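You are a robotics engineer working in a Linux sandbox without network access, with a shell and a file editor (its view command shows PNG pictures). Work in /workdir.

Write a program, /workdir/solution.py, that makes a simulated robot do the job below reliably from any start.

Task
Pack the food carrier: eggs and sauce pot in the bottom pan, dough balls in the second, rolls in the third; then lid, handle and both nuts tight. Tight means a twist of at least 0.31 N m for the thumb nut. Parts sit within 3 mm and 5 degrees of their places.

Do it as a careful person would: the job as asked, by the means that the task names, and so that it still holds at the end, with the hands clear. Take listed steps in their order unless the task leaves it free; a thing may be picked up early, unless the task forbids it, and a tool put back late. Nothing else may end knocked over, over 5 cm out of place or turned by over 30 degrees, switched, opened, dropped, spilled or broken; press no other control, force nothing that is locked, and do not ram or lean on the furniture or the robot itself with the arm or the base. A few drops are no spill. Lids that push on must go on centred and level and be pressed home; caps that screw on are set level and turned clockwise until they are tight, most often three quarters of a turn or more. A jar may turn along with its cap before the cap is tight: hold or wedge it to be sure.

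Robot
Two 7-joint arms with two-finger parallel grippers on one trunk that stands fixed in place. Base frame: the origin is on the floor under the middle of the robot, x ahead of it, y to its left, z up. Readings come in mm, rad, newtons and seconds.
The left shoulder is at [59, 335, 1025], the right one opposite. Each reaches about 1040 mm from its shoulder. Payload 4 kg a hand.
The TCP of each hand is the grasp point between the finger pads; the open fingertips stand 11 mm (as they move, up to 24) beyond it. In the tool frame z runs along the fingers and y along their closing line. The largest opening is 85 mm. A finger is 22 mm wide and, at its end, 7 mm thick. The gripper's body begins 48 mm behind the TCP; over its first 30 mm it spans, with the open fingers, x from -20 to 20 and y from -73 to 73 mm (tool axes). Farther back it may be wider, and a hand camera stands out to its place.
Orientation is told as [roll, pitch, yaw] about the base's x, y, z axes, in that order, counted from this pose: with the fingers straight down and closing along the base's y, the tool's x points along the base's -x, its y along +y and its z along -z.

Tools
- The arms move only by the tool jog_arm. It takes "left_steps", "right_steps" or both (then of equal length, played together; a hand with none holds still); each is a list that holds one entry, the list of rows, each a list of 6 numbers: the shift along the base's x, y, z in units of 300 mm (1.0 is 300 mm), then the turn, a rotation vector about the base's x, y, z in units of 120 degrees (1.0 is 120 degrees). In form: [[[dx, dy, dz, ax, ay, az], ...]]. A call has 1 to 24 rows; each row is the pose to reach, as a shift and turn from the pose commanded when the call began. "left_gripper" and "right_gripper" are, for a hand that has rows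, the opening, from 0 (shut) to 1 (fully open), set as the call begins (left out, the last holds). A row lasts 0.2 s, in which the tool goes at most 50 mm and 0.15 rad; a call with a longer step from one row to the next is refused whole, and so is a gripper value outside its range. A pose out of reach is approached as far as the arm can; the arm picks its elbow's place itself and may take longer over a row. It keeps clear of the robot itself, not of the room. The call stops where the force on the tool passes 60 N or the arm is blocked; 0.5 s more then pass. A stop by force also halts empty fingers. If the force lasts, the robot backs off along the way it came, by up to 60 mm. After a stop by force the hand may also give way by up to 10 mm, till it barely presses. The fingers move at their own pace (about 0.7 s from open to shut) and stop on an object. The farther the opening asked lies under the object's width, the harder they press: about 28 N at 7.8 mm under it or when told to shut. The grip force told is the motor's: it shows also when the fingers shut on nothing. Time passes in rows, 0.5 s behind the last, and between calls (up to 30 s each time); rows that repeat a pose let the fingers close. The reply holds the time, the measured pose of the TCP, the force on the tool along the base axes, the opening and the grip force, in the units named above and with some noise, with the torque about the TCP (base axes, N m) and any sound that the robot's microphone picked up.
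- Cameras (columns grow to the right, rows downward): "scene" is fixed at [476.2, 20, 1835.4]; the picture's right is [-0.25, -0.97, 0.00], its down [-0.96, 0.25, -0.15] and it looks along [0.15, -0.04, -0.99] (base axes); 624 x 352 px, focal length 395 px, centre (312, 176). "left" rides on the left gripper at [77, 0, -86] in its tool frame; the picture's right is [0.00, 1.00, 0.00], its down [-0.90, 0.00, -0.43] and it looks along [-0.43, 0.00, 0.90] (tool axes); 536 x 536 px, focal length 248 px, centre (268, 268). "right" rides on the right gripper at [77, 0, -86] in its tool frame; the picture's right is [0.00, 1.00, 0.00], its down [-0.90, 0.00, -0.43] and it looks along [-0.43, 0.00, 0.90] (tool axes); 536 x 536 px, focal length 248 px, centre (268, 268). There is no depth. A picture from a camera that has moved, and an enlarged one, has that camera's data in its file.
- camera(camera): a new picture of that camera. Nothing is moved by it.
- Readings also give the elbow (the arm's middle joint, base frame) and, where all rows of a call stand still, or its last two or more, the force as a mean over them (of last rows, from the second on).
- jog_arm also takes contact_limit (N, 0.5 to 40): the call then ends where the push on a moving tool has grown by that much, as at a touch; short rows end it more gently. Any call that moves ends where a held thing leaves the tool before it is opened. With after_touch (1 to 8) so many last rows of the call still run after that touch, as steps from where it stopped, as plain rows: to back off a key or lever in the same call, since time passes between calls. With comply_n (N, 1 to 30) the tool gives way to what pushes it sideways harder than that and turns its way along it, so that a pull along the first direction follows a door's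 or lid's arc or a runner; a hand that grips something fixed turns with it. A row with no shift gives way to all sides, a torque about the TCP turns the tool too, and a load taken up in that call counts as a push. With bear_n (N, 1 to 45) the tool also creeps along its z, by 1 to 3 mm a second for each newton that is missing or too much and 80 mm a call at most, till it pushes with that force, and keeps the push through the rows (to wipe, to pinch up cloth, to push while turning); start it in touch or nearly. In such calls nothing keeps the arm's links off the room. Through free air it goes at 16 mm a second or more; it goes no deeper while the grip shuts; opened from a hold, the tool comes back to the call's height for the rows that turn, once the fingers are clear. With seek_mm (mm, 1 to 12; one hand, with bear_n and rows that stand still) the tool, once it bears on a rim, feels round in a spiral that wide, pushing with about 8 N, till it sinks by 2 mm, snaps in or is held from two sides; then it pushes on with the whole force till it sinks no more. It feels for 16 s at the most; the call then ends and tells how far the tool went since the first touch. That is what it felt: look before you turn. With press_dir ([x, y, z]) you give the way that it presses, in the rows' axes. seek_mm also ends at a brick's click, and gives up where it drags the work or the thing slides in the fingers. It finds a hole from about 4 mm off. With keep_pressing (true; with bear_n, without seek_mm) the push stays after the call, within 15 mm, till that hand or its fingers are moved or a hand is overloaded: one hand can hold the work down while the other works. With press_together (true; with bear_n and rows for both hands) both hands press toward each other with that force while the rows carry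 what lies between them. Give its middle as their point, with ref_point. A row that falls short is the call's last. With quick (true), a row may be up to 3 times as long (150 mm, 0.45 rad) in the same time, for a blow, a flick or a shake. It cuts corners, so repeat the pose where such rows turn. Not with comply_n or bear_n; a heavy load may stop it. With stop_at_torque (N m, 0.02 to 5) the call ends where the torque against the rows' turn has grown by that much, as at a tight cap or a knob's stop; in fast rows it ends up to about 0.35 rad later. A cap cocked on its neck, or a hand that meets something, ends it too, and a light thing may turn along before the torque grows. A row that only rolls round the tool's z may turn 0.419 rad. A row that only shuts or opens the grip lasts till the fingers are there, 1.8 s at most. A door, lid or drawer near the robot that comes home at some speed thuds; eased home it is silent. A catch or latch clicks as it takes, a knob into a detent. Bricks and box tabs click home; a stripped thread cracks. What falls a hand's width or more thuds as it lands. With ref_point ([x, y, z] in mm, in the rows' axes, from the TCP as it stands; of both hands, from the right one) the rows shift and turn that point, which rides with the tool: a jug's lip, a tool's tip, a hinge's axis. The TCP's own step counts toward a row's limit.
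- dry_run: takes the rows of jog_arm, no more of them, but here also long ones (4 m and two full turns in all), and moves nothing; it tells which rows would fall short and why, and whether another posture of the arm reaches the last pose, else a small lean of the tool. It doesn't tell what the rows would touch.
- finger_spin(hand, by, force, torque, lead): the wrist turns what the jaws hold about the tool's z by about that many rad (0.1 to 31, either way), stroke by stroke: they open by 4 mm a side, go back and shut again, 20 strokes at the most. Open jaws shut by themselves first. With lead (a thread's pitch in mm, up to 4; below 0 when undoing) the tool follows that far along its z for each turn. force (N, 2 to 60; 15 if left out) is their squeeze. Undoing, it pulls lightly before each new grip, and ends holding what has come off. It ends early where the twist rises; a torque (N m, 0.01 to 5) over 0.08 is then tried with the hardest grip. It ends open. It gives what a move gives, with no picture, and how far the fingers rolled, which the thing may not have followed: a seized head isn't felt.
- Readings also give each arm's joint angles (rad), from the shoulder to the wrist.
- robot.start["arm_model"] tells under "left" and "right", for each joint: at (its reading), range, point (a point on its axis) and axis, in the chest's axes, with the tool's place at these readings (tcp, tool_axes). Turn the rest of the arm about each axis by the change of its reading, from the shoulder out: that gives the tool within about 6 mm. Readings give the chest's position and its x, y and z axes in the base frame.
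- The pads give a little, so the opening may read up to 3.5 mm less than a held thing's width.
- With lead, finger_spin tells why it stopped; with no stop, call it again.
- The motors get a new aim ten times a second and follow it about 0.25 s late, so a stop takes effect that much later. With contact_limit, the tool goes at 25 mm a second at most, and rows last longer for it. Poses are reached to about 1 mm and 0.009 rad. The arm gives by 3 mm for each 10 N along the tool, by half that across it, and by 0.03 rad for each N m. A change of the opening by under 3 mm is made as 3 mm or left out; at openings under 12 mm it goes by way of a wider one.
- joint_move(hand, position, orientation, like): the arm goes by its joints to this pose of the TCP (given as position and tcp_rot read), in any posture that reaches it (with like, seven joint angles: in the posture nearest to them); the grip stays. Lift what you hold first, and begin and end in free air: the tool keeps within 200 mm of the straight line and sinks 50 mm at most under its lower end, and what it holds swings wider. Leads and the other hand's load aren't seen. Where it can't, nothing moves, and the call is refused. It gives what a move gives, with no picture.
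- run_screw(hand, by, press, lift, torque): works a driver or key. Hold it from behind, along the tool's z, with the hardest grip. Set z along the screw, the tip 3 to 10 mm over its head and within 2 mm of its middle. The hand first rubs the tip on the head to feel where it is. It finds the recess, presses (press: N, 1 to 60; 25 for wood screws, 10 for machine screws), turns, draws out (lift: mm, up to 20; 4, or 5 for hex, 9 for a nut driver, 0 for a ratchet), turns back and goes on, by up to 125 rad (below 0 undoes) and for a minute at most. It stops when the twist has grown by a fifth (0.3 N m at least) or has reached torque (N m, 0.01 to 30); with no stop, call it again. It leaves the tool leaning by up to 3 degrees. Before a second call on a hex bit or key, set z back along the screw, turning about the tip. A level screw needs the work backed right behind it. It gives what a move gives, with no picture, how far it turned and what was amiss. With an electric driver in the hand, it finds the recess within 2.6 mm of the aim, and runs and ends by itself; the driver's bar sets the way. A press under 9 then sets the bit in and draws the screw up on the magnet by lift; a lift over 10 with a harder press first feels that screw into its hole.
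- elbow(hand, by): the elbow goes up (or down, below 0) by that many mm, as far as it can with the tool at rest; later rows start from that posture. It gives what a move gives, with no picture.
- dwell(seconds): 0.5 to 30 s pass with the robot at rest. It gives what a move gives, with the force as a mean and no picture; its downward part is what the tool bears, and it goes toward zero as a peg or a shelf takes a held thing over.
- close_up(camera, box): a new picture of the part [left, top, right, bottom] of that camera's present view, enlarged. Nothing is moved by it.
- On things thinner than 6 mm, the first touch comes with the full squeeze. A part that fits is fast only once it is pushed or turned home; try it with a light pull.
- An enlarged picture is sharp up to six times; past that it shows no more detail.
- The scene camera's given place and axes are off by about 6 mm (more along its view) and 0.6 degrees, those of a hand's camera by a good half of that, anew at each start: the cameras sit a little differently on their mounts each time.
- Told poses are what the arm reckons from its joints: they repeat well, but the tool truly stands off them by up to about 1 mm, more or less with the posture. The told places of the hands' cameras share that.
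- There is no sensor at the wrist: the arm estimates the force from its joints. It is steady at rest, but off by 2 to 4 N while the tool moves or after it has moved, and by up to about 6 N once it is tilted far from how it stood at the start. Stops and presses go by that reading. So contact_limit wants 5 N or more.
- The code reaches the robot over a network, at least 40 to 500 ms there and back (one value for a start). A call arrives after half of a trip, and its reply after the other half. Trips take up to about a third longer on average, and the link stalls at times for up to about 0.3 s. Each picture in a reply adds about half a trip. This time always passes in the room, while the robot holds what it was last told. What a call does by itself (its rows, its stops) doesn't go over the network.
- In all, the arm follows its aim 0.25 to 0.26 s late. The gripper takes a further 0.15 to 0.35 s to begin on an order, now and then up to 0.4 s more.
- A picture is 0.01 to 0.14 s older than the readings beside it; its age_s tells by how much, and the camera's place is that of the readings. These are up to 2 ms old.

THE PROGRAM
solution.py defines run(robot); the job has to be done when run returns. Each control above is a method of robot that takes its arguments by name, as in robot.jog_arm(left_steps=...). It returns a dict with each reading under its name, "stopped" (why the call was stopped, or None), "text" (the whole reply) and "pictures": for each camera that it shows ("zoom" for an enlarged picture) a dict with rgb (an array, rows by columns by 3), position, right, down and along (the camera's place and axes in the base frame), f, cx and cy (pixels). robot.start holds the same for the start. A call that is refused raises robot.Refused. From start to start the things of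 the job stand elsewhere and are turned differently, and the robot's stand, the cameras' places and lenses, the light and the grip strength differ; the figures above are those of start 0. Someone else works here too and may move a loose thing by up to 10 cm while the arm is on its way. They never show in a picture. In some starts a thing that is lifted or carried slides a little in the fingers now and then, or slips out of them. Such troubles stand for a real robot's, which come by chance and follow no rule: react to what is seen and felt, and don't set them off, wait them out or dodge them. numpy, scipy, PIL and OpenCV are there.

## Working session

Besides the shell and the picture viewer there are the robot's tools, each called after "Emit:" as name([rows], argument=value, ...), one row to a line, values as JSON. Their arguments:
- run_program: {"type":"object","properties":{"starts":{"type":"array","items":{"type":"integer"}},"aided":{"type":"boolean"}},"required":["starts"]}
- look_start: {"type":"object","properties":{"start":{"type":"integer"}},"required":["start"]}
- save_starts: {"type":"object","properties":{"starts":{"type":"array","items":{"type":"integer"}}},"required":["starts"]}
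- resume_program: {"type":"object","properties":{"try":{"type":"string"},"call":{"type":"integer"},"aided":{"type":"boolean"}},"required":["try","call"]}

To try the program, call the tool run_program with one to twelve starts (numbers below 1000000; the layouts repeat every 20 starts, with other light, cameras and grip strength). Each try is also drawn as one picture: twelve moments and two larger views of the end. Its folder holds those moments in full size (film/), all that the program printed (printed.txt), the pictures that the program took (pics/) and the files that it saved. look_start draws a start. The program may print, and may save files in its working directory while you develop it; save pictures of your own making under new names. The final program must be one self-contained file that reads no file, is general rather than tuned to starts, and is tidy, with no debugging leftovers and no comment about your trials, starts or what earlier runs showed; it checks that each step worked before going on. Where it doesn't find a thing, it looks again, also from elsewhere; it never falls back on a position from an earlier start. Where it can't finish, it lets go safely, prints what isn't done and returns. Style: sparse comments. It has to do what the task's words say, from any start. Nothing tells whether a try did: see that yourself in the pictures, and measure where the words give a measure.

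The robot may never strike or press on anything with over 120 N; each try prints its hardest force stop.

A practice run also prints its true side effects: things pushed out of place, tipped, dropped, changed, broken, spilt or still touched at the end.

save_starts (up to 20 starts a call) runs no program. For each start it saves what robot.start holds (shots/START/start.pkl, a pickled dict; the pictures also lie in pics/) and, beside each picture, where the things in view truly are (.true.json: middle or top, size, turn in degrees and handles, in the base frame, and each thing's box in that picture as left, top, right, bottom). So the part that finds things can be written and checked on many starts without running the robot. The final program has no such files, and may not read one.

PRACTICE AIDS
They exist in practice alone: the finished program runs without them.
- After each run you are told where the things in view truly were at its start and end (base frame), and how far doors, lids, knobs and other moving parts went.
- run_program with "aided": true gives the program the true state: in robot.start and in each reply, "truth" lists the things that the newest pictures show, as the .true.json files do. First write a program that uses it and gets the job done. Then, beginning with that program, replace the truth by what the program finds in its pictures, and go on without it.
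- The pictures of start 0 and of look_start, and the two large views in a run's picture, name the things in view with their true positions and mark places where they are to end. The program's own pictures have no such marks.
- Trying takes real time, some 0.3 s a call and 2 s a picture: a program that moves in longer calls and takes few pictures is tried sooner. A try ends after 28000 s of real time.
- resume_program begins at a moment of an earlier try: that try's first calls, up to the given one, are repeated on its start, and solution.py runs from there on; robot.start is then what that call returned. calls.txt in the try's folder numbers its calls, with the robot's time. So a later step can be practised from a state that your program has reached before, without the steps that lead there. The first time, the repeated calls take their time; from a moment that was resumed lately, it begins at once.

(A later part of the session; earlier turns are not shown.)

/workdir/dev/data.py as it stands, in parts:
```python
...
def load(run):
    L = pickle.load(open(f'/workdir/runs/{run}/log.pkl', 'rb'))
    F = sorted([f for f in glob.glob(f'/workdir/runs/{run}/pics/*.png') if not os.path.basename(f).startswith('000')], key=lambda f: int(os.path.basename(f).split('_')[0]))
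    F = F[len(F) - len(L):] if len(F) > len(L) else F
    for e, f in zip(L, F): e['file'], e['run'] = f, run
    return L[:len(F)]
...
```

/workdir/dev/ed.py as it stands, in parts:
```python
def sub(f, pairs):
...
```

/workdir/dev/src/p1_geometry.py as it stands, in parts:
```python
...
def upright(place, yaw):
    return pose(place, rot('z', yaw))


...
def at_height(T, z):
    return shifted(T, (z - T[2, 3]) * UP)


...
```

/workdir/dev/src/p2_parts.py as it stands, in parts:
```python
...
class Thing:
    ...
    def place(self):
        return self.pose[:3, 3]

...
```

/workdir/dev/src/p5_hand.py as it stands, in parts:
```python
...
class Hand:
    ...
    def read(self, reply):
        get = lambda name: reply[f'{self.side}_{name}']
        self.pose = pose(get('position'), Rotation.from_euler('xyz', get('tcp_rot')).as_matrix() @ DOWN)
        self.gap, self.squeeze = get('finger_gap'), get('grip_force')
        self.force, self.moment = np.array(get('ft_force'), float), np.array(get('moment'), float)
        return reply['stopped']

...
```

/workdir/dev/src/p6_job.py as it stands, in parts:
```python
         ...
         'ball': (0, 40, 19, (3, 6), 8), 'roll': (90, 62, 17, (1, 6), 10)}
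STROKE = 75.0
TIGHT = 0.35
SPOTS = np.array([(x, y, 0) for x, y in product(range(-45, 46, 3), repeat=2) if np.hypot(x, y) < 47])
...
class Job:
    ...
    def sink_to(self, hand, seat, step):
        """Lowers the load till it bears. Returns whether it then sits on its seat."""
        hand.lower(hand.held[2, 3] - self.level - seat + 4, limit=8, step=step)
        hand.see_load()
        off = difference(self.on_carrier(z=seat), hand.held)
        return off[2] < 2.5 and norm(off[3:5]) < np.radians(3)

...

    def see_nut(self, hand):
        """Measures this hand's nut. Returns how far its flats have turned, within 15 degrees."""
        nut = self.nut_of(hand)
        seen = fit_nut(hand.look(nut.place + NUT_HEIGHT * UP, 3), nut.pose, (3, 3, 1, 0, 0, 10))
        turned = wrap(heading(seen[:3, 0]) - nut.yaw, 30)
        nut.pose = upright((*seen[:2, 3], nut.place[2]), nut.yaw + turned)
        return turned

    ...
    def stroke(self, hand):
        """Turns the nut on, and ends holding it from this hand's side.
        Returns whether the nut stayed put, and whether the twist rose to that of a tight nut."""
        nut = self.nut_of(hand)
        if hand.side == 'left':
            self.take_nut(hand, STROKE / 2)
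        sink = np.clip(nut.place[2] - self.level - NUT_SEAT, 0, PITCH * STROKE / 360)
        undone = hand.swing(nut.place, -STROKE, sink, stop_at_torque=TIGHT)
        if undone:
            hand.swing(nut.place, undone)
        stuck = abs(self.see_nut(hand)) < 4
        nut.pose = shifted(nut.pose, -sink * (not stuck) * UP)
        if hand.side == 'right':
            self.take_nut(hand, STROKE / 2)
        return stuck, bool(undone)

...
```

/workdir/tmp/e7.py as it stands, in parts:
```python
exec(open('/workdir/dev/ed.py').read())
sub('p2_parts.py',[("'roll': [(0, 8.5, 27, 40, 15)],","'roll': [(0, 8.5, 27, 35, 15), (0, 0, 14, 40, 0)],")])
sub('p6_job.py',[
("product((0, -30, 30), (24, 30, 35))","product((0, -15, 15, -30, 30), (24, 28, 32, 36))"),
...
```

```bash
cd /workdir && cat dev/src/p1_geometry.py dev/src/p2_parts.py dev/src/p3_camera.py
```

```text
"""Packs a three-tier food carrier with two arms. Lengths in mm, angles in degrees."""
from functools import partial
from itertools import product, repeat

import cv2
import numpy as np
from scipy.optimize import least_squares
from scipy.spatial.transform import Rotation

# ---------------------------------------------------------------- geometry

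UP = np.array([0.0, 0.0, 1.0])
DOWN = np.diag([-1.0, 1.0, -1.0])
norm = np.linalg.norm
inv = np.linalg.inv


class Trouble(Exception):
    """A step did not work out."""


def rot(axis, angle):
    return Rotation.from_euler(axis, angle, degrees=True).as_matrix()


def way(angle):
    a = np.radians(angle)
    return np.stack([np.cos(a), np.sin(a), 0 * a], -1)


def heading(v):
    return np.degrees(np.arctan2(v[1], v[0]))


def wrap(angle, period=360):
    return (angle + period / 2) % period - period / 2


def pose(place=(0, 0, 0), axes=np.eye(3)):
    T = np.eye(4)
    T[:3, :3], T[:3, 3] = axes, place
    return T


def upright(place, yaw):
    return pose(place, rot('z', yaw))


def aim(yaw, pitch, roll=0):
    """Tool axes of a hand that leans by pitch toward yaw."""
    return rot('z', yaw) @ rot('x', roll) @ rot('y', pitch) @ DOWN


def shifted(T, by):
    T = np.array(T, float)
    T[..., :3, 3] += by
    return T


def at_height(T, z):
    return shifted(T, (z - T[2, 3]) * UP)


def carried(T, points):
    return np.asarray(points, float) @ np.swapaxes(T[..., :3, :3], -1, -2) + T[..., None, :3, 3]


def between(A, B, share):
    turn = Rotation.from_matrix(B[:3, :3] @ A[:3, :3].T).as_rotvec()
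    return pose(A[:3, 3] + share * (B[:3, 3] - A[:3, 3]),
                Rotation.from_rotvec(share * turn).as_matrix() @ A[:3, :3])


def difference(A, B):
    """Shift and rotation vector (rad) that take pose A to pose B."""
    return np.r_[B[:3, 3] - A[:3, 3], Rotation.from_matrix(B[:3, :3] @ A[:3, :3].T).as_rotvec()]


def apart(A, B):
    return norm(difference(A, B) * [1, 1, 1, 100, 100, 100])


def divided(poses, step):
    """The poses after the first, with steps short enough for a row."""
    out = []
    for A, B in zip(poses, poses[1:]):
        d = difference(A, B)
        count = int(max(1, np.ceil(norm(d[:3]) / step), np.ceil(norm(d[3:]) / 0.14)))
        out += [between(A, B, (i + 1) / count) for i in range(count)]
    return out


def ring(radius, z, count=48, centre=(0, 0)):
    return way(np.arange(count) * 360 / count) * radius + [centre[0], centre[1], z]


def line(a, b, step):
    a, b = np.asarray(a, float), np.asarray(b, float)
    return np.linspace(a, b, int(norm(b - a) / step) + 2)


# ---------------------------------------------------------------- the parts
# A part's frame has its origin under its middle and x along its ears, bar or length.

ROD = 83.0
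ROD_TIP = 221.5
FLOOR = 12.0
RIM = 70.1
BOTTOM_RIM = 65.5
PAN_HEIGHT = 58.0
NEST = 4.8
EAR_TOP = 40.0
LID_RIM = 71.3
LID_LIP = 6.0
LID_TOP = 8.5
BAR_TOP = 26.0
TUBE = 61.5
NUT_HEIGHT = 16.0
PITCH = 1.25
HOLE_TOP = {'pan': EAR_TOP, 'handle': BAR_TOP}


def rim_height(tier):
    return BOTTOM_RIM + tier * (PAN_HEIGHT - NEST)


def floor_height(tier):
    return rim_height(tier) - PAN_HEIGHT + 4 if tier else FLOOR


LID_SEAT = rim_height(2) - LID_LIP
HANDLE_SEAT = LID_SEAT + LID_TOP
NUT_SEAT = HANDLE_SEAT + BAR_TOP

# Half length, half width and height.
FOOD = {'egg': (27.5, 21, 42), 'pot': (21, 21, 39), 'ball': (22, 22, 40), 'roll': (35.5, 27, 40)}
SOFT = ('ball', 'roll')

# Rounded prisms: middle along x, half length of the spine, radius, top, rounding of the top.
SOLIDS = {
    'egg': [(0, 6.5, 21, 42, 20)],
    'pot': [(0, 0, 21, 39, 0)],
    'ball': [(0, 0, 22, 40, 19)],
    'roll': [(0, 8.5, 27, 35, 15), (0, 0, 14, 40, 0)],
    'nut': [(0, 0, 15, 16, 0)],
    'lid': [(0, 0, 71, 9, 0), (0, 0, 12, 28, 0)],
    'handle': [(0, 85, 17, 26, 0), (0, 42, 7, 70, 0)],
    'pan': [(-ROD, 0, 13.5, 40, 0), (ROD, 0, 13.5, 40, 0)],
    'carrier': [(0, 26, 72, 6, 0), (-ROD, 0, 4, ROD_TIP, 0), (ROD, 0, 4, ROD_TIP, 0)],
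}
WALLS = {'pan': PAN_HEIGHT, 'carrier': BOTTOM_RIM}


class Thing:
    def __init__(self, kind, T):
        self.kind, self.pose = kind, T
        self.packed = self.lost = False

    @property
    def place(self):
        return self.pose[:3, 3]

    @property
    def yaw(self):
        return heading(self.pose[:3, 0])

    @property
    def height(self):
        return max([s[3] for s in SOLIDS[self.kind]] + [WALLS.get(self.kind, 0)])

    def distance(self, points):
        """Signed distance of points from the thing and from all that lies under it."""
        local = (points - self.place) @ rot('z', self.yaw)
        x, y, z = local[..., 0], local[..., 1], local[..., 2]
        parts = [(np.hypot(np.maximum(abs(x - mid) - half, 0), y) - radius, z - top, rounding)
                 for mid, half, radius, top, rounding in SOLIDS[self.kind]]
        if self.kind in WALLS:
            parts.append((abs(np.hypot(x, y) - 69.5) - 1.5, z - WALLS[self.kind], 0))
        return np.min([np.hypot(np.maximum(a + r, 0), np.maximum(b + r, 0))
                       + np.minimum(np.maximum(a, b) + r, 0) - r for a, b, r in parts], 0)

    def hull(self):
        """Points round the thing, in its own frame."""
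        points = [ring(70, z, 36) for z in (0, PAN_HEIGHT) if self.kind in WALLS]
        for mid, half, radius, top, _ in SOLIDS[self.kind]:
            points += [ring(radius, z, 16, (mid + x, 0)) for z in (0, top) for x in (-half, 0, half)]
        return np.vstack(points)


def clearance(points, things):
    """Least distance from the things, for each set of points."""
    least = np.full(points.shape[:-2], 60.0)
    low, high = points.reshape(-1, 3).min(0), points.reshape(-1, 3).max(0)
    for thing in things:
        if norm((thing.place - np.clip(thing.place, low, high))[:2]) < 160:
            least = np.minimum(least, thing.distance(points).min(-1))
    return least


# ---------------------------------------------------------------- the gripper

def fingertip(gap):
    """How far the fingertips stand beyond the TCP."""
    return np.sqrt(57.5 ** 2 - (gap / 2 - 5.7) ** 2) - 32.8


def finger_slabs(gap):
    """One side of the gripper as slabs: half thickness in x, outline in y and z."""
    h, t = gap / 2, fingertip(gap)
    return [(11, [(h, t - 48), (h, t), (h + 7.5, t), (h + 13.3, t - 13), (h + 13.3, t - 39)]),
            (11, [(h + 13.3, t - 39), (h + 31, t - 48), (h + 31, t - 60), (62 + gap / 7, -88), (0, -95), (0, -48)]),
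            (19, [(h, t - 48), (h + 14, t - 48), (30, -90), (5, -90)])]


def hand_points(gap):
    points = np.vstack([line((x, *a), (x, *b), step)
                        for (half, outline), step in zip(finger_slabs(gap), (7, 7, 20)) for x in (-half, half)
                        for a, b in zip(outline[:4], outline[1:5])])
    points = np.unique(points.round(3), axis=0)
    body = [ring(48, z, 18) for z in (-110, -150, -190, -230)]
    camera = [(x, y, z) for x in (60, 94) for y in (-17, 0, 17) for z in (-76, -100)]
    bar = [(77, y, z) for y in range(-48, 49, 16) for z in (-148, -178)]
    return np.vstack([points, points * [1, -1, 1], *body, camera, bar])


# ---------------------------------------------------------------- the hand cameras

CAMERA = pose((76.8, 0, -85.85), rot('y', -25.5) @ rot('z', 90))
FOCAL, MIDDLE = 248.2, 268.0
CONTRAST = np.float32([1, 3, 1.5])

# Edges of one half of the open gripper in the tool frame, dark on the right as the camera sees them.
OUTLINE = np.array([
    [10.61, -49.13, 9.27, 10.18, -42.75, 9.74], [9.57, -42.67, 11.7, -7.93, -42.49, 11.09],
    [-10.22, -42.59, 8.79, -10.47, -42.61, -24.17], [17.14, -31.02, -46.59, 17.34, -21.15, -58.11],
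    [10.64, -14.98, -47.84, 10.58, -8.22, -47.82], [10.52, -6.38, -48.19, 10.54, -1.56, -49.5],
    [7.58, -55.82, -22.22, 7.53, -55.76, -10.39], [7.61, -66.14, -32.56, 7.61, -60.98, -30.67]])


def sample(image, uv):
    flat = (uv.reshape(-1, 2) - 0.5).astype(np.float32)
    rows = np.resize(flat, (len(flat) // 256 + 1, 256, 2))
    values = cv2.remap(image, rows, None, cv2.INTER_LINEAR, borderMode=cv2.BORDER_REPLICATE)
    return values.reshape(-1, *image.shape[2:])[:len(flat)].reshape(uv.shape[:-1] + image.shape[2:])


def blur(image, sigma):
    return cv2.GaussianBlur(image, (0, 0), sigma)


def across(a, b):
    """Unit normals of the picture's lines from a to b."""
    d = b - a
    return np.stack([d[..., 1], -d[..., 0]], -1) / np.maximum(norm(d, axis=-1), 1e-9)[..., None]


def peak(profiles, offsets):
    i = np.clip(profiles.argmax(1), 1, len(offsets) - 2)
    a, b, c = (profiles[np.arange(len(i)), i + k] for k in (-1, 0, 1))
    fine = np.clip(0.5 * (a - c) / np.minimum(a - 2 * b + c, -1e-9), -1, 1)
    return offsets[i] + fine * (offsets[1] - offsets[0]), b


def camera_mount(picture):
    """Where the camera truly sits on the hand, from its picture of the open gripper."""
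    half = np.vstack([np.linspace(e[:3], e[3:], 6) for e in OUTLINE])
    along = np.repeat(OUTLINE[:, 3:] - OUTLINE[:, :3], 6, 0) * 0.01
    points = np.vstack([half, half * [1, -1, 1]])
    ahead = points + np.vstack([along, along * [-1, 1, -1]])
    grey = blur(picture['rgb'].astype(np.float32).mean(2), 0.6)

    def mount(m):
        return pose(CAMERA[:3, 3] + m[:3] + [0.2, 0, -0.15], CAMERA[:3, :3] @ Rotation.from_rotvec(m[3:6]).as_matrix())

    def pixels(points, m):
        local = carried(inv(mount(m)), points)
        return [picture['cx'], picture['cy']] + picture['f'] * local[..., :2] / local[..., 2:]

    m = np.zeros(7)
    normals = across(pixels(points, m), pixels(ahead, m))
    shifts = np.stack(np.meshgrid(*[np.arange(-13, 13.1, 1)] * 3), -1).reshape(-1, 3)
    uv, soft = pixels(points - shifts[:, None], m), blur(np.log(grey + 20), 1.5)
    contrast = sample(soft, uv + 2.5 * normals) - sample(soft, uv - 2.5 * normals)
    m[:3] = shifts[np.clip(contrast, -0.5, 0.8).mean(1).argmax()]
    for reach in (4, 3, 2, 1.5, 1.5):
        uv = pixels(points, m)
        normals = across(uv, pixels(ahead, m))
        offsets = np.arange(-reach, reach + 0.01, 0.25)
        scan = uv[:, None] + normals[:, None] * offsets[:, None]
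        side = across(0 * normals, normals)[:, None]
        slope = np.mean([sample(grey, scan + k * side + normals[:, None] / 2)
                         - sample(grey, scan + k * side - normals[:, None] / 2) for k in (-1, 0, 1)], 0)
        offset, strength = peak(slope, offsets)
        edges = uv + normals * offset[:, None]

        def misfit(m):
            r = (((pixels(points, m) - edges) * normals).sum(1) + m[6]) * (strength > 10) / 0.3
            return np.r_[np.sign(r) * np.sqrt(0.6 * np.log1p(r * r / 0.6)), m / [3, 3, 3, 0.005, 0.005, 0.005, 0.3]]

        m = least_squares(misfit, m, x_scale=[1, 1, 1, 0.01, 0.01, 0.01, 1], max_nfev=15).x
    return mount(m)


class View:
    """A picture, the camera's pose for it, and which of its pixels the gripper leaves free."""

    def __init__(self, picture, tool, mount, gap, tint):
        self.pose = tool @ mount
        self.f, self.middle = picture['f'], np.array([picture['cx'], picture['cy']])
        self.zoom = self.f / FOCAL
        red, green, blue = np.log(blur(picture['rgb'].astype(np.float32), 0.7) + 8).transpose(2, 0, 1)
        # Lightness, redness and yellowness.
        self.tones = np.dstack([green, red - green, green - blue])
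        self.tint = tint
        self.fields = {}
        free = np.ones(green.shape, np.uint8)
        for half, outline in finger_slabs(gap):
            for side in (-1, 1):
                corners = [(x, side * y, z) for x in (-half, half) for y, z in outline]
                cv2.fillConvexPoly(free, self.shadow(carried(tool, corners)), 0)
        size = int(5 * self.zoom ** 0.5) | 1
        self.free = cv2.erode(free, np.ones((size, size)), borderType=cv2.BORDER_CONSTANT,
                              borderValue=0).astype(np.float32)

    @property
    def place(self):
        return self.pose[:3, 3]

    def pixels(self, points):
        local = (np.asarray(points, float) - self.place) @ self.pose[:3, :3]
        return self.middle + self.f * local[..., :2] / np.maximum(local[..., 2:], 1)

    def shadow(self, points):
        return cv2.convexHull(self.pixels(points).astype(np.int32))

    def without(self, points):
        """Leaves out what the body round these points hides."""
        cv2.fillConvexPoly(self.free, self.shadow(points), 0)
        return self

    def scale(self, place):
        """Pixels to the millimetre there."""
        return self.f / max((place - self.place) @ self.pose[:3, 2], 30)

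    def sees(self, points):
        return sample(self.free, self.pixels(points)) > 0.99

    def colour(self, points):
        """Redness and yellowness, counted from the board's."""
        return sample(self.tones, self.pixels(points))[..., 1:] - self.tint

    def field(self, warm, width):
        """Edge directions, of up to unit length: of falling redness, or (doubled) of any change."""
        key = warm, max(round(2 * np.log2(width)), 0)
        if key not in self.fields:
            width = 2 ** (key[1] / 2)
            gy, gx = (g * width * CONTRAST for g in np.gradient(blur(self.tones, 0.7 * width), axis=(0, 1)))
            if warm:
                field = -np.dstack([gx[..., 1], gy[..., 1]]) / np.sqrt(gx ** 2 + gy ** 2 + 0.03 ** 2)[..., 1:2]
            else:
                xx, yy, xy = (blur(t.sum(2), 0.5 * width) for t in (gx * gx, gy * gy, gx * gy))
                field = np.dstack([xx - yy, 2 * xy]) / (xx + yy + 0.035 ** 2)[..., None]
            self.fields[key] = np.dstack([field * self.free[..., None], self.free]).astype(np.float32)
        return self.fields[key]
```

```bash
cd /workdir && cat dev/src/p4_vision.py
```

```text
# ---------------------------------------------------------------- outlines
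# An outline is an array of short strokes, each a point and a point just ahead of it.

def strokes(points, closed=False):
    ahead = np.roll(points, -1, 0) - points
    pairs = np.stack([points + ahead / 2, points + ahead * 0.51], 1)
    return pairs if closed else pairs[:-1]


def circle(radius, z, count, x=0.0):
    points = ring(radius, 0, count)
    return np.stack([points, points + np.cross(UP, points) * 0.001], 1) + [x, 0, z]


def polygon(corners, step):
    return np.vstack([strokes(line(a, b, step)) for a, b in zip(corners, np.roll(corners, -1, 0))])


def flanks(a, b, radius, eye, step):
    side = np.cross(np.subtract(b, a), eye - a)
    return np.vstack([strokes(line(a, b, step)) + k * radius * side / norm(side) for k in (-1, 1)])


def silhouette(points, eye, count=40):
    """The outline of the convex body round the points."""
    sight = points.mean(0) - eye
    side = np.cross(sight, [0, 1, 0])
    local = (points - eye) @ np.stack([side, np.cross(sight, side) / norm(sight), sight], 1)
    flat = (local[:, :2] / local[:, 2:]).astype(np.float32)
    order = cv2.convexHull(flat, returnPoints=False)[:, 0]
    order = np.r_[order, order[0]]
    length = np.r_[0, np.cumsum(norm(np.diff(flat[order], axis=0), axis=1))]
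    steps = np.linspace(0, length[-1], count, endpoint=False)
    return strokes(np.stack([np.interp(steps, length, c) for c in points[order].T], 1), closed=True)


def unhidden(outline, eye, radius, top, centre=(0, 0)):
    """The part of an outline that an upright cylinder leaves in sight."""
    start = outline[:, 0]
    ray = (eye - start) * np.clip((top - start[:, 2]) / (eye[2] - start[:, 2]), 0, 1)[:, None]
    start, ray = start[:, :2] - centre, ray[:, :2]
    share = np.clip(-(start * ray).sum(1) / ((ray * ray).sum(1) + 1e-9), 0, 1)
    return outline[(norm(start + share[:, None] * ray, axis=1) > radius) | (outline[:, 0, 2] >= top)]


def lump(half_length, half_width, height, squareness):
    """Points on a rounded body."""
    points = np.vstack([ring(np.cos(a), np.sin(a), 48) for a in np.radians(np.arange(-60, 90, 10))])
    points /= norm(points, squareness, axis=1)[:, None]
    return (points + UP) * [half_length, half_width, height / 2]


NUT_CORNERS = 15.15 * way(np.arange(15, 360, 30))
BODIES = {'egg': lump(*FOOD['egg'], 2), 'ball': lump(21, 21, 35, 2), 'roll': lump(35.5, 27, 34, 2.7),
          'pot': ring(21, 38), 'nut': np.vstack([NUT_CORNERS + 4.5 * UP, NUT_CORNERS + NUT_HEIGHT * UP])}
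KNOB = lump(12, 12, 11, 2) + 17 * UP
PLATE = np.vstack([circle(45, 6, 48)[k * 12:k * 12 + 13] + [x, y, 0]
                   for k, (x, y) in enumerate([(53, 27), (-53, 27), (-53, -27), (53, -27)])]
                  + [strokes(line((-53, y, 6), (53, y, 6), 8)) for y in (-72, 72)]
                  + [strokes(line((x, -27, 6), (x, 27, 6), 8)) for x in (-98, 98)])


def pan_outline(eye):
    ears = np.vstack([circle(r, EAR_TOP, n, x) for r, n in ((13.2, 24), (4.7, 16)) for x in (-ROD, ROD)])
    ears = unhidden(ears, eye, 71.5, PAN_HEIGHT)
    if eye[2] > PAN_HEIGHT + 195:
        return np.vstack([circle(RIM, PAN_HEIGHT, 72), ears])
    # From near by, the rim's inner edge and the floor's edge stand out.
    floor = circle(68, 7, 72)
    crossing = floor[:, 0] + (eye - floor[:, 0]) * (PAN_HEIGHT - 7) / (eye[2] - 7)
    return np.vstack([circle(68.8, PAN_HEIGHT, 96), ears, floor[norm(crossing[:, :2], axis=1) < 64]])


def lid_outline(eye):
    return np.vstack([circle(LID_RIM, LID_LIP + 1, 72), silhouette(KNOB, eye, 20)])


def handle_outline(eye):
    bar = polygon(np.array([(-97, -12, BAR_TOP), (97, -12, BAR_TOP), (97, 12, BAR_TOP), (-97, 12, BAR_TOP)]), 4)
    bar = np.vstack([bar] + [circle(5, BAR_TOP, 16, x) for x in (-ROD, ROD)])
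    # Where the sight lines cross the height of the tube.
    crossing = bar[:, 0] + (eye - bar[:, 0]) * (TUBE - BAR_TOP) / (eye[2] - BAR_TOP)
    covered = (abs(crossing[:, 0]) < 46) & (abs(crossing[:, 1]) < 9)
    return np.vstack([bar[~covered], flanks((-28, 0, TUBE), (28, 0, TUBE), 6.6, eye, 3)])


def nut_outline(eye):
    return np.vstack([silhouette(BODIES['nut'], eye, 48), circle(4.1, NUT_HEIGHT, 16)])


def top_rim(stage):
    """Radius and height of the carrier's top rim, with so many of pans, lid and handle on it."""
    return (RIM, rim_height(stage)) if stage < 3 else (LID_RIM, LID_SEAT + LID_LIP + 1)


def carrier_outline(stage, eye):
    radius, rim = top_rim(stage)
    if stage == 4:
        lid = circle(radius, rim, 72)
        return np.vstack([lid[abs(lid[:, 0, 1]) > 25], handle_outline(eye - HANDLE_SEAT * UP) + HANDLE_SEAT * UP])
    rods = [flanks((x, 0, max(20, rim - 10)), (x, 0, ROD_TIP - 2), 3.6, eye, 4) for x in (-ROD, ROD)]
    return np.vstack([circle(radius, rim, 72), unhidden(np.vstack([PLATE, *rods]), eye, 72, rim)])


def tip_outline(rods, eye):
    parts = []
    for x in rods:
        body = np.vstack([ring(3.1, ROD_TIP, centre=(x, 0)), ring(4, ROD_TIP - 1.5, centre=(x, 0)),
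                          ring(4, ROD_TIP - 16, centre=(x, 0))])
        outer = silhouette(body, eye, 50)
        parts += [outer[outer[:, 0, 2] > ROD_TIP - 14], circle(3.1, ROD_TIP, 24, x)]
    return np.vstack(parts)


OUTLINES = {'pan': pan_outline, 'lid': lid_outline, 'handle': handle_outline, 'nut': nut_outline,
            **{kind: partial(silhouette, BODIES[kind]) for kind in FOOD}}


# ---------------------------------------------------------------- fitting outlines to pictures

def match(view, outline, poses, width, warm=False):
    """How well the outline lies on edges at each pose (up to 1), and the share of it that is in sight."""
    uv, ahead = (view.pixels(carried(poses, outline[:, k])) for k in (0, 1))
    nx, ny = np.moveaxis(across(uv, ahead), -1, 0)
    field = sample(view.field(warm, width), uv)
    if not warm:
        nx, ny = nx * nx - ny * ny, 2 * nx * ny
    share = field[..., 2].mean(-1)
    return (field[..., 0] * nx + field[..., 1] * ny).mean(-1) / np.maximum(share, 0.3), share


def seen_outline(view, shape, T):
    return shape(carried(inv(T), [view.place])[0])


def search(view, shape, T, reach, step, turns=(0,), warm=False, focus=(0, 0, 0)):
    """The best match among poses shifted by up to reach on the level and turned."""
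    span = np.arange(-(reach // step), reach // step + 1) * step
    shifts = np.array([(x, y, 0) for x, y in product(span, span)])
    width = 0.7 * step * view.scale(carried(T, [focus])[0])
    best = -1, T
    for turn in turns:
        turned = pose(T[:3, 3], rot('z', turn) @ T[:3, :3])
        poses = shifted(np.tile(turned, (len(shifts), 1, 1)), shifts)
        score = match(view, seen_outline(view, shape, turned), poses, width, warm)[0]
        best = max(best, (score.max(), poses[score.argmax()]), key=lambda b: b[0])
    return best[1]


def nearest_edges(view, outline, T, reach, warm):
    """For the outline's points in sight: the points, their normals and the edges found along these."""
    uv, ahead = (view.pixels(carried(T, outline[:, k])) for k in (0, 1))
    normals = across(uv, ahead)
    reach = max(reach * view.scale(carried(T, outline[:, 0]).mean(0)), 1.5)
    offsets = np.linspace(-reach, reach, int(5 * reach) | 1)
    scan = uv[:, None] + normals[:, None] * offsets[:, None]
    side = across(0 * normals, normals)[:, None] * view.zoom ** 0.5
    change = CONTRAST * np.mean([sample(view.tones, scan + k * side - 0.7 * normals[:, None])
                                 - sample(view.tones, scan + k * side + 0.7 * normals[:, None]) for k in (-1, 0, 1)], 0)
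    profiles = change[..., 1] if warm else norm(change, axis=-1)
    offset, strength = peak(profiles * np.exp(-0.5 * (offsets / reach) ** 2), offsets)
    ok = (sample(view.free, scan).min(1) > 0.99) & (strength > 0.03) & (abs(offset) < reach)
    return outline[ok, 0], normals[ok], (uv + normals * offset[:, None])[ok]


def fit(views, shape, start, spread, reaches=(2.5, 1.5, 1.0), warm=False, frame=None):
    """The pose near start that puts the outline on edges. Spread: the doubt in shift and turn, in frame."""
    spread = np.array(spread, float) * np.repeat([1, np.pi / 180], 3)
    free = np.diag(spread)[spread > 0]
    frame = pose(start[:3, 3]) if frame is None else frame
    local = inv(frame) @ start
    doubts = [1.5 * view.scale(start[:3, 3]) if warm else 0.6 * view.zoom ** 0.3 for view in views]

    def moved(x):
        d = x @ free
        return frame @ pose(d[:3], Rotation.from_rotvec(d[3:]).as_matrix()) @ local

    def misfits(x, edges):
        T = moved(x)
        return np.concatenate([((view.pixels(carried(T, points)) - found) * normals).sum(1) / doubt
                               for view, doubt, (points, normals, found) in zip(views, doubts, edges)])

    x, unit = np.zeros(len(free)), np.eye(len(free))
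    for reach in reaches:
        edges = [nearest_edges(v, seen_outline(v, shape, moved(x)), moved(x), reach, warm) for v in views]
        slopes = np.stack([misfits(x + 0.01 * e, edges) - misfits(x, edges) for e in unit], 1) / 0.01
        for softness in (3, 1.5, 1, 1):
            r = misfits(x, edges)
            weighted = slopes.T / (1 + (r / softness) ** 2)
            x = x - np.linalg.solve(weighted @ slopes + unit, weighted @ r + x)
    return moved(x)


def quality(view, shape, T, warm=False):
    return match(view, seen_outline(view, shape, T), T, (1.3 if warm else 0.7) * view.scale(T[:3, 3]), warm)


# ---------------------------------------------------------------- finding things

# Bounds of redness and of yellowness.
COLOURS = {'egg': (0.03, 0.21, -0.12, 0.2), 'pot': (0.28, 2, -0.5, 0.1), 'ball': (0.18, 0.5, 0.05, 1.1),
           'roll': (0.045, 0.25, 0.14, 0.7), 'nut': (-0.2, 0.2, 0.05, 1.3)}
TURNS = {'egg': range(-90, 90, 15), 'roll': range(-90, 90, 12), 'nut': range(-15, 15, 6),
         'pan': range(-90, 90, 3), 'handle': range(-12, 13, 3)}
GOOD_MATCH = 0.5
CELL = 4.0
TABLE = np.stack(np.meshgrid(np.arange(460, 950, CELL), np.arange(-700, 700, CELL), [0.0]), -1)[:, :, 0]


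def has_colour(kind, colour):
    red, yellow = np.moveaxis(colour, -1, 0)
    a, b, c, d = COLOURS[kind]
    brass = yellow - 3 * red > 0.2
    return (a < red) & (red < b) & (c < yellow) & (yellow < d) & (brass == (kind == 'nut'))


def locate(view, kind, T, reach, turns=(0,)):
    """How well a thing of that kind matches within reach of T, and its pose there."""
    shape, warm = OUTLINES[kind], kind in FOOD
    T = search(view, shape, T, reach, 2 if reach < 10 else 3, turns, warm)
    T = fit([view], shape, T, (5, 5, 0, 0, 0, 10 * (kind in TURNS)), (4, 3, 3) if warm else (2.5, 1.5, 1), warm)
    score, share = quality(view, shape, T, warm)
    if warm:
        inside = np.vstack([ring(k, 0, 12) for k in (0.4, 0.7)]) * FOOD[kind] + BODIES[kind][:, 2].mean() * UP
        inside = carried(T, inside)
        score *= (has_colour(kind, view.colour(inside)) | ~view.sees(inside)).mean() > 0.55
    return score * (share > 0.35), T


def refit(thing, view):
    """The thing's pose, if it is still about where it was."""
    score, T = locate(view, thing.kind, thing.pose, 6, TURNS['nut'] if thing.kind == 'nut' else (0,))
    return T if score > GOOD_MATCH else None


def in_plain_view(view, thing, things):
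    points = carried(thing.pose, seen_outline(view, OUTLINES[thing.kind], thing.pose))
    clear = points[view.sees(points[:, 0])]
    for other in things:
        if other is not thing and other.kind in WALLS:
            clear = unhidden(clear, view.place, 72, other.place[2] + WALLS[other.kind], other.place[:2])
    sight = view.place - thing.place
    return len(clear) > (0.8 if thing.kind in BODIES else 0.5) * len(points) and norm(sight[:2]) < 0.9 * sight[2]


def summits(scores, places, least, apart, most=6):
    """The places of the highest scores."""
    scores, found = scores.copy(), []
    while scores.max() > least and len(found) < most:
        found.append(places.reshape(-1, 3)[scores.argmax()])
        scores[norm(places - found[-1], axis=-1) < apart] = -1
    return found


def round_things(view, radius, z):
    """Scores for a level circle round each place of the table."""
    places = TABLE[view.sees(TABLE + z * UP)]
    poses = shifted(np.tile(pose(z * UP), (len(places), 1, 1)), places)
    width = 0.7 * CELL * view.f / (view.place[2] - z)
    score, share = match(view, circle(radius, 0, 24), poses, width)
    return score * np.minimum(share / 0.75, 1), places


def guesses(view, kind, places, allowed=True):
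    """Poses where a thing of that kind may stand, among a grid of places."""
    level = places[0, 0, 2]
    if kind in ('pan', 'lid'):
        radius, height = (RIM, PAN_HEIGHT) if kind == 'pan' else (LID_RIM, LID_LIP)
        scores, places = round_things(view, radius, level + height)
        return [pose(p + level * UP) for p in summits(scores, places, 0.35, 40)]
    if kind == 'handle':
        tube = places + TUBE * UP
        light, seen = sample(view.tones, view.pixels(tube))[..., 0], view.sees(tube)
        count, labels = cv2.connectedComponents(((light < np.median(light[seen]) - 0.55) & seen).astype(np.uint8))
        blobs = [b for b in (places[labels == i] for i in range(1, count)) if 400 < len(b) * CELL ** 2 < 4000]
        return [upright(b.mean(0), heading(np.linalg.svd(b - b.mean(0), False)[2][0])) for b in blobs]
    middle = places + BODIES[kind][:, 2].mean() * UP
    scores = blur((has_colour(kind, view.colour(middle)) & view.sees(middle) & allowed).astype(np.float32),
                  0.6 * SOLIDS[kind][0][2] / CELL)
    return [pose(p) for p in summits(scores, places, 0.35, 1.6 * SOLIDS[kind][0][2])]


def distinct(found, others=()):
    """Of scored things, the best that do not stand in each other's place."""
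    kept = []
    for score, thing in sorted(found, key=lambda f: -f[0]):
        middle = (thing.place + 2 * UP)[None]
        if score > GOOD_MATCH and all(t.distance(middle)[0] > 7 and norm((t.place - thing.place)[:2]) > 30
                                      for t in [*kept, *others]):
            kept.append(thing)
    return kept


def on_board(view, thing):
    around = ring(np.abs(thing.hull()[:, 1]).max() + 18, 0, 24) + thing.place
    return (norm(view.colour(around) * CONTRAST[1:], axis=1) < 0.17).mean() > 0.2


def find_things(views, kinds, level, others):
    """Things of these kinds that stand on the board, besides the others."""
    found = []
    for view, kind in product(views, kinds):
        for T in guesses(view, kind, TABLE + level * UP):
            if all(norm(T[:3, 3] - t.place) > (60 if t.kind in WALLS else 20) for t in others):
                score, T = locate(view, kind, T, {'handle': 18, 'pan': 4}.get(kind, 6), TURNS.get(kind, (0,)))
                thing = Thing(kind, T)
                if in_plain_view(view, thing, others) and on_board(view, thing):
                    found.append((score, thing))
    return distinct(found, others)


def find_packed_food(view, floor, kinds):
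    span = np.arange(-68, 69, CELL)
    places = np.stack(np.meshgrid(span, span, [0.0]), -1)[:, :, 0] + floor[:3, 3]
    found = []
    for kind in set(kinds):
        for T in guesses(view, kind, places, norm(places - floor[:3, 3], axis=-1) < 63):
            score, T = locate(view, kind, T, 9, TURNS.get(kind, (0,)))
            if norm(T[:3, 3] - floor[:3, 3]) < 53:
                found.append((score, Thing(kind, T)))
    return distinct(found)


# ---------------------------------------------------------------- measuring the carrier and its parts

def spot_carrier(views, stage, levels):
    """Looks for the carrier all over the table."""
    shape, top, rims = partial(carrier_outline, stage), top_rim(stage), []
    for view, level in product(views, levels):
        scores, places = round_things(view, top[0], level + top[1])
        rims += [(scores[(places == p).all(1)][0], view, p + level * UP) for p in summits(scores, places, 0.3, 40, 3)]
    best = GOOD_MATCH, None
    spread = (5, 5, 10 * (len(levels) > 1), 0, 0)
    for _, view, place in sorted(rims, key=lambda r: -r[0])[:12]:
        T = fit([view], lambda eye: circle(*top, 72), pose(place), (*spread, 0), (4, 3, 2))
        T = fit([view], shape, search(view, shape, T, 3, 3, range(-90, 90, 2)), (*spread, 5))
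        best = max(best, (quality(view, shape, T)[0], T), key=lambda b: b[0])
    return None if best[1] is None else fit(views, shape, best[1], (*spread, 5), (4, 3, 2, 1.5))


def find_carrier(view, carrier, stage, afresh):
    """The carrier's pose. While its rim stays about in place, it is taken not to have turned."""
    shape = partial(carrier_outline, stage)
    T = fit([view], shape, search(view, shape, carrier.pose, 6, 2), (5, 5, 0, 0, 0, 0))
    if afresh or quality(view, shape, T)[0] < GOOD_MATCH:
        T = spot_carrier([view], stage, [carrier.place[2]])
    if T is None:
        raise Trouble('the carrier is not to be seen')
    return upright(T[:3, 3], carrier.yaw + wrap(heading(T[:3, 0]) - carrier.yaw, 180))


def board_tint(view, carrier):
    around = carried(carrier.pose, np.vstack([ring(r, 0, 90) for r in range(115, 200, 10)]))
    colours = view.colour(around[view.sees(around)]) + view.tint
    alike = norm((colours[:, None] - colours) * CONTRAST[1:], axis=2) < 0.1
    warm = colours[:, 1] > np.percentile(colours[:, 1], 40)
    return np.median(colours[alike[(alike.sum(1) * warm).argmax()]], 0)


def find_rods(views, carrier):
    """The carrier's pose from enlarged pictures of its two rod tips, if they show."""
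    shapes = [partial(tip_outline, [x]) for x in (-ROD, ROD)]
    best = 0.25, None
    for turn in (0, -4, 4, -8, 8):
        start, tips = carrier.pose @ upright((0, 0, 0), turn), []
        for view, shape, x in zip(views, shapes, (-ROD, ROD)):
            tips.append(carried(search(view, shape, start, 4, 0.4, focus=(x, 0, ROD_TIP)), [(x, 0, 0)])[0])
        T = upright(np.mean(tips, 0), heading(tips[1] - tips[0]))
        T = fit(views, partial(tip_outline, (-ROD, ROD)), T, (3, 3, 3, 0, 0, 2), (1.5, 1, 0.6, 0.4))
        score = min(match(view, seen_outline(view, shape, T), T, 2)[0] for view, shape in zip(views, shapes))
        best = max(best, (score - 0.01 * abs(turn), T), key=lambda b: b[0])
    return best[1]


def fit_held(views, kind, held, tool):
    """The pose of the load in the fingers, where it may have turned or slid."""
    shape, view = OUTLINES[kind], views[-1]
    moves = np.array(list(product(range(-6, 7, 2), range(-6, 7, 3), range(-12, 13, 2))))
    slips = np.array([tool @ pose((x, 0, z), rot('y', angle)) @ inv(tool) @ held for x, z, angle in moves])
    scores = match(view, seen_outline(view, shape, held), slips, 1.2 * view.scale(held[:3, 3]))[0]
    starts = [slips[(scores - 0.004 * norm(moves, axis=1)).argmax()]]
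    starts += [upright(tool[:3, 3], turn) @ shifted(held, -tool[:3, 3]) for turn in (-1, 0, 1)]
    fits = [fit(views, shape, T, (3, 0.4, 3, 1, 2, 1.5), (2.5, 1.5, 1, 0.7), frame=tool) for T in starts]
    scores = [np.mean([match(v, seen_outline(v, shape, T), T, v.zoom ** 0.5)[0] for v in views]) for T in fits]
    if max(scores) < GOOD_MATCH:
        raise Trouble(f'the {kind} is not to be seen in the fingers')
    return fits[np.argmax(scores)]


def fills_grip(view, kind, held):
    """Whether soft food is seen where the fingers should hold it."""
    outline = carried(held, seen_outline(view, OUTLINES[kind], held)[:, 0])
    inside = 0.8 * outline + 0.2 * outline.mean(0)
    return (view.colour(inside[view.sees(inside)])[:, 0] > 0.6 * COLOURS[kind][0]).mean() > 0.88


def fit_nut(view, T, spread):
    T = search(view, nut_outline, T, 6, 1.5, focus=NUT_HEIGHT * UP)
    T = fit([view], nut_outline, T, (*spread[:5], 0), (2, 1.2))
    T = search(view, nut_outline, T, 0, 0.3, range(-15, 15, 2), focus=NUT_HEIGHT * UP)
    T = fit([view], nut_outline, T, spread, (0.8, 0.5, 0.4), frame=T @ pose(NUT_HEIGHT * UP))
    if quality(view, nut_outline, T)[0] < GOOD_MATCH:
        raise Trouble('the nut is not to be seen')
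    return T


def is_seated(view, kind, seat):
    T = fit([view], OUTLINES[kind], seat, (3, 3, 3, 2, 2, 3 * (kind != 'lid')), (4, 2.5, 1.5, 1))
    off = difference(seat, T)
    return quality(view, OUTLINES[kind], T)[0] > GOOD_MATCH and norm(off[:3]) < 4.5 and norm(off[3:]) < np.radians(4)
```

```bash
cd /workdir && cat dev/src/p5_hand.py dev/src/d_log.py dev/ed.py
```

```text
# ---------------------------------------------------------------- the hands

WRIST = 309.5
SPAN = 724.0
ARM_POSTURE = [-0.2, 0.8, -0.6, 1.3, 0.5, 1.2, -0.4]
LOOKING_DOWN = 25.5
# Openings to reach round a thing, to hold it and to let it go.
GAPS = {'egg': (62, 36, 47), 'pot': (62, 36, 47), 'ball': (64, 39.5, 47), 'roll': (85, 60, 72),
        'pan': (24, 0, 24), 'lid': (45, 0, 45), 'handle': (30, 0, 30), 'nut': (44, 0, 38)}


class Hand:
    def __init__(self, robot, side):
        self.robot, self.side = robot, side
        start = robot.start
        self.shoulder = np.add(start['chest position'], start['arm_model'][side]['point'][1])
        self.station = pose((540, 0.8 * self.shoulder[1], 1010), aim(180, LOOKING_DOWN))
        self.mount = camera_mount(start['pictures'][side])
        self.load, self.grip, self.asked = None, None, 85.0
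        self.offsets, self.tint = [], np.zeros(2)
        self.read(start)
        self.tool_pose(start['pictures'][side])

    def read(self, reply):
        get = lambda name: reply[f'{self.side}_{name}']
        self.pose = pose(get('position'), Rotation.from_euler('xyz', get('tcp_rot')).as_matrix() @ DOWN)
        self.gap, self.squeeze = get('finger_gap'), get('grip_force')
        self.force, self.moment = np.array(get('ft_force'), float), np.array(get('moment'), float)
        return reply['stopped']

    @property
    def place(self):
        return self.pose[:3, 3]

    @property
    def held(self):
        """The pose of the load."""
        return self.pose @ inv(self.grip)

    def tool_pose(self, picture):
        """The tool's pose at a picture, less the steady offset of the camera's told place."""
        T = pose(picture['position'], np.array([picture[k] for k in ('right', 'down', 'along')]).T) @ inv(CAMERA)
        self.offsets.append(T[:3, 3] - self.place)
        return shifted(T, -np.median(self.offsets, 0))

    def look(self, at=None, zoom=1):
        if at is None:
            picture = self.robot.camera(camera=self.side)['pictures'][self.side]
        else:
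            local = carried(inv(self.pose @ self.mount), [at])[0]
            half = MIDDLE / zoom
            u, v = np.clip(MIDDLE + FOCAL * local[:2] / local[2], half, 2 * MIDDLE - half)
            box = [float(x) for x in (u - half, v - half, u + half, v + half)]
            picture = self.robot.close_up(camera=self.side, box=box)['pictures']['zoom']
        return View(picture, self.tool_pose(picture), self.mount, self.gap, self.tint)

    def see_load(self):
        """Measures how the load sits in the fingers."""
        kind, held = self.load.kind, self.held
        if kind == 'nut':
            seen = fit_nut(self.look(held[:3, 3] + NUT_HEIGHT * UP, 3), held, (3, 3, 1, 2, 2, 10))
            seen = seen @ upright((0, 0, 0), heading((inv(seen) @ held)[:, 0]))
        elif kind == 'lid':
            seen = fit_held([self.look()], kind, held, self.pose)
        else:
            holes = carried(held, [(x, 0, HOLE_TOP[kind]) for x in (-ROD, ROD)])
            far = holes[carried(inv(self.pose), holes)[:, 0].argmax()]
            seen = fit_held([self.look(far, 3), self.look()], kind, held, self.pose)
        self.grip = inv(seen) @ self.pose

    def spare_reach(self, T):
        wrist = T[..., :3, 3] - WRIST * T[..., :3, 2]
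        return np.where(T[..., 1, 1] < 0.1, SPAN - norm(wrist - self.shoulder, axis=-1), -SPAN)

    def reaches(self, T):
        return self.spare_reach(T) > 0

    def bearing(self, place):
        """The heading from a place to this arm's shoulder."""
        return heading(self.shoulder - place) % 360

    def points(self, gap=None):
        """Points on the hand and what it holds, in the tool frame."""
        points = hand_points(self.gap if gap is None else gap)
        return np.vstack([points, carried(inv(self.grip), self.load.hull())]) if self.load else points

    def unfold(self):
        """Turns the hand round, so that its camera faces the work."""
        T = pose(self.station[:3, 3], aim(180, 5))
        self.read(self.robot.joint_move(hand=self.side, position=T[:3, 3].tolist(), like=ARM_POSTURE,
                                        orientation=Rotation.from_matrix(T[:3, :3] @ DOWN).as_euler('xyz').tolist()))

    def jog(self, rows, gap=None, **options):
        scale = np.repeat([300, np.radians(120)], 3)
        options[f'{self.side}_steps'] = [(np.array(rows) / scale).tolist()]
        if gap is not None:
            self.asked = gap
            options[f'{self.side}_gripper'] = float(np.clip(gap / 85, 0, 1))
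        return self.read(self.robot.jog_arm(**options))

    def set_gap(self, gap):
        self.jog([np.zeros(6)], gap)

    def pinch(self, gap):
        """Closes on something soft and waits till the fingers are at rest. Returns their force."""
        self.set_gap(gap)
        forces = []
        for _ in range(12):
            before = self.gap
            at_rest = not self.jog(np.zeros((3, 6))) and abs(self.gap - before) < 0.7 and self.squeeze < 6
            forces = forces + [self.squeeze] if at_rest else []
            if len(forces) == 2:
                return np.mean(forces)
        return 0.0

    def take(self, kind):
        """Closes the fingers, on soft food no further than it needs. Returns whether they hold."""
        wide, shut, _ = GAPS[kind]
        if kind not in SOFT:
            self.set_gap(shut)
            return self.holds()
        for gap in np.arange(shut, shut - 8, -1.2):
            if self.pinch(gap) > 0.5:
                return True
            self.set_gap(wide)
        return False

    def holds(self):
        if self.asked < 20:
            return self.gap > 2
        if self.squeeze < 0.5 and self.load and self.load.kind in SOFT:
            return fills_grip(self.look(), self.load.kind, self.held)
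        return self.squeeze >= 0.5

    def follow(self, path, gap=None, step=45.0, rest=0, **options):
        """Moves through the poses. Returns False where a touch ended the move."""
        for _ in range(12):
            todo = divided([self.pose] + list(path), step)
            rows = [difference(self.pose, T) for T in (todo + todo[-1:] * rest)[:24]]
            stop = self.jog(rows, gap, **options)
            gap = None
            if self.load and not self.holds():
                raise Trouble(f'the {self.load.kind} slipped out')
            if stop and 'held thing' not in stop:
                return False
            if not stop and len(todo) <= 24:
                return True
            nearest = np.argmin([apart(self.pose, T) for T in todo])
            path = todo[min(nearest + 1, len(todo) - 1):]
        return False

    def move(self, *path, **options):
        if not self.follow(path, **options):
            raise Trouble(f'the {self.side} hand met something')

    def settle(self, T, within=0.3):
        """Comes down to a pose from just above, so that the joints' friction acts as on the way on."""
        for _ in range(4):
            self.move(shifted(T, 6 * UP), T, step=3.5, rest=1)
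            d = difference(self.pose, T)
            if norm(d[:2]) < within and norm(d[3:]) < within / 60:
                break

    def lower(self, by, limit=6.0, step=5.0):
        """Goes straight down. Returns False where it touched something first."""
        return self.follow([shifted(self.pose, -by * UP)], step=step, contact_limit=limit)

    def rise(self, by, step=20.0):
        self.move(shifted(self.pose, by * UP), step=step)

    def back_off(self, by):
        self.move(self.pose @ pose(-by * UP), step=15)

    def swing(self, axis, angle, sink=0.0, **options):
        """Turns the hand about an upright axis. Returns the angle that a stop left undone."""
        count = int(np.ceil(abs(angle) / 7.6))
        start, before = shifted(self.pose, -axis), heading(self.pose[:3, 1])
        shares = np.minimum(np.arange(1, count + 2) / count, 1)
        stop = self.jog([difference(start, upright(-sink * k * UP, angle * k) @ start) for k in shares], **options)
        if stop and 'torque' not in stop:
            raise Trouble(f'the {self.side} hand was stopped in its turn')
        return wrap(before + angle - heading(self.pose[:3, 1])) if stop else 0




# ---------------------------------------------------------------- development log
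import pickle, sys, time, traceback
np.set_printoptions(suppress=True, linewidth=220, precision=1)
LOG, TRACE = [], open('trace.txt', 'w')
STATE = dict(calls=0, truth=None, reply=None, job=None)


def trace(*a):
    print(*a, file=TRACE, flush=True)


def callers():
    f, out = sys._getframe(2), []
    while f and f.f_code.co_name not in ('run', 'work', '_run'):
        if f.f_code.co_name not in ('attempt', '<listcomp>', '<genexpr>', 'jog', 'follow', 'move', 'call', '_look'):
            out.append(f.f_code.co_name)
        f = f.f_back
    return '/'.join(out[::-1])


class Spy:
    def __init__(self, robot):
        self._r, self.start, self.Refused = robot, robot.start, robot.Refused
        self.seen = {}

    def __getattr__(self, name):
        def call(**kw):
            r = getattr(self._r, name)(**kw)
            STATE['calls'] += 1
            STATE['reply'] = r
            side = kw.get('hand') or kw.get('camera') or ('left' if 'left_steps' in kw else 'right')
            extra = [l for l in r['text'].split('\n') if any(w in l for w in ('reach', 'sound', 'heard', 'thud', 'click', 'crack'))]
            if name in ('camera', 'close_up'):
                T = r.get('truth')
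                STATE['truth'] = (T if isinstance(T, list) else T['things']) if T is not None else None
                trace(STATE['calls'], r.get('time_s'), name, side, callers())
            else:
                trace(STATE['calls'], r['time_s'], name[:3], side[0], callers(), len(kw.get(side + '_steps', [[]])[0]), 'p', r[side + '_position'],
                      np.degrees(r[side + '_tcp_rot']), 'F', r[side + '_ft_force'], 'M', r[side + '_moment'], 'gap', r[side + '_finger_gap'], r[side + '_grip_force'],
                      'q', np.round(r[side + '_joint angles'], 1).tolist(), 'STOP ' + r['stopped'][:90] if r['stopped'] else '', extra or '')
            return r
        return call


_plain_look = Hand.look


def _look(self, at=None, zoom=1):
    view = _plain_look(self, at, zoom)
    view.truth, view.n = STATE['truth'], STATE['calls']
    job = STATE['job']
    LOG.append(dict(n=STATE['calls'], tag=callers(), side=self.side, zoom=at is not None, pose=view.pose, mount=self.mount, f=view.f, middle=view.middle,
                    gap=self.gap, truth=view.truth, load=self.load and self.load.kind, grip=self.grip, tool=self.pose,
                    things=[(t.kind, t.pose.copy(), t.packed, t.lost) for t in job.things]))
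    if len(LOG) % 20 == 0:
        pickle.dump(LOG, open('log.pkl', 'wb'))
    return view


Hand.look = _look
_plain_init = Job.__init__


def _init(self, robot):
    STATE['job'] = self
    _plain_init(self, robot)


Job.__init__ = _init
_plain_trouble = Trouble.__init__


def _trouble(self, text):
    trace('TROUBLE', text)
    _plain_trouble(self, f'{text} [call {STATE["calls"]}]')


Trouble.__init__ = _trouble
_run = run


def run(robot):
    try:
        _run(Spy(robot))
    except Exception:
        print(traceback.format_exc()[-900:])
    print('calls', STATE['calls'], 'time', STATE['reply'].get('time_s'), 'cpu', round(time.process_time()))
    pickle.dump(LOG, open('log.pkl', 'wb'))
def sub(f, pairs):
    f='/workdir/dev/src/'+f
    s=open(f).read()
    for a,b in pairs:
        if isinstance(a,tuple):
            assert s.count(a[0])==1,(a,s.count(a[0]))
            i=s.index(a[0]); j=s.index(a[1],i) if a[1] else len(s)
            s=s[:i]+b+s[j:]
        else:
            assert s.count(a)==1,(a,s.count(a))
            s=s.replace(a,b)
    open(f,'w').write(s)
```

```bash
cd /workdir && cp -r dev/src dev/src_029 && python3 - <<'EOF'
exec(open('/workdir/dev/ed.py').read())
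sub('p6_job.py',[
("STROKE = 75.0\n", "# How far above its seat a part may seem to stand.\nPROUD = {'pan': 2.2, 'lid': 2.5, 'handle': 3.2}\nSTROKE = 75.0\n"),
("return off[2] < 2.5 and", "return off[2] < PROUD[hand.load.kind] and"),
("""    def see_nut(self, hand):
        \"\"\"Measures this hand's nut. Returns how far its flats have turned, within 15 degrees.\"\"\"
""", """    def see_nut(self, hand, slack=0.0):
        \"\"\"Measures this hand's nut. Returns how far its flats have turned, within 15 degrees.\"\"\"
"""),
("""        nut.pose = upright((*seen[:2, 3], nut.place[2]), nut.yaw + turned)
""", """        place = at_height(seen, nut.place[2])[:3, 3]
        nut.pose = upright(place if norm(place - nut.place) > slack else nut.place, nut.yaw + turned)
"""),
("stuck = abs(self.see_nut(hand)) < 4", "stuck = abs(self.see_nut(hand, slack=2)) < 4"),
])
EOF
dev/build.sh dev && python3 dev/lint.py; cat dev/x_twist.py; cat tmp/dr.py; ls runs | tail -20
```

```text
1712 /workdir/solution.py
undefined {}
unused ['__getattr__', '_']
attrs set()
long []


_stroke = Job.stroke
STROKES = {'left': [], 'right': []}


def _logged_stroke(self, hand):
    out = _stroke(self, hand)
    STROKES[hand.side].append('.fsS'[2 * out[0] + out[1]])
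    if STROKES[hand.side][-2:] in (['S', 'S'], ['s', 'S'], ['S', 's']) or STROKES[hand.side][-5:] == ['s'] * 5:
        nut, got = self.nut_of(hand), []
        for limit in (0.5, 0.7, 1.0):
            self.take_nut(hand, STROKE / 2)
            left = hand.swing(nut.place, -45, stop_at_torque=limit)
            got.append((limit, round(45 + left) if left else None))
            if not left:
                break
        turned = self.see_nut(hand)
        self.take_nut(hand, STROKE / 2 * (1 if hand.side == 'right' else -1))
        print(hand.side, ''.join(STROKES[hand.side]), got, 'turned %.1f' % turned, 'grip', hand.squeeze)
    return out


Job.stroke = _logged_stroke
import pickle,sys,numpy as np
for run in sys.argv[1:]:
    L=pickle.load(open(f'/workdir/runs/{run}/log.pkl','rb')); out=[]
    E=[e for e in L if 'tighten' in e['tag']]
    for i,e in enumerate(E):
        c=[t for t in e['truth'] if 'bottom' in t['name']]
        n=[t for t in e['truth'] if 'nut' in t['name'] and (t['centre'][1]>40)==(e['side']=='left')]
        nxt=E[min(i+1,len(E)-1)]
        k=[T for kind,T,p,l in nxt['things'] if kind=='nut' and (T[1,3]>40)==(e['side']=='left')][0]
        if c and n: out.append('%s%d,%d,%d[%.0f,%.0f]'%(e['side'][0],c[0]['centre'][0]-789,c[0]['centre'][1]-40,c[0]['yaw']+90,*(k[:2,3]-n[0]['centre'][:2])))
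    print(run,' '.join(out))
024_start2
024_start6
024_start9
025_start1
025_start27
025_start33
025_start48
025_start54
025_start6
025_start70
025_start9
026_start0
027_start1
027_start201
027_start202
027_start203
027_start33
027_start70
028_start201
029_start201
```

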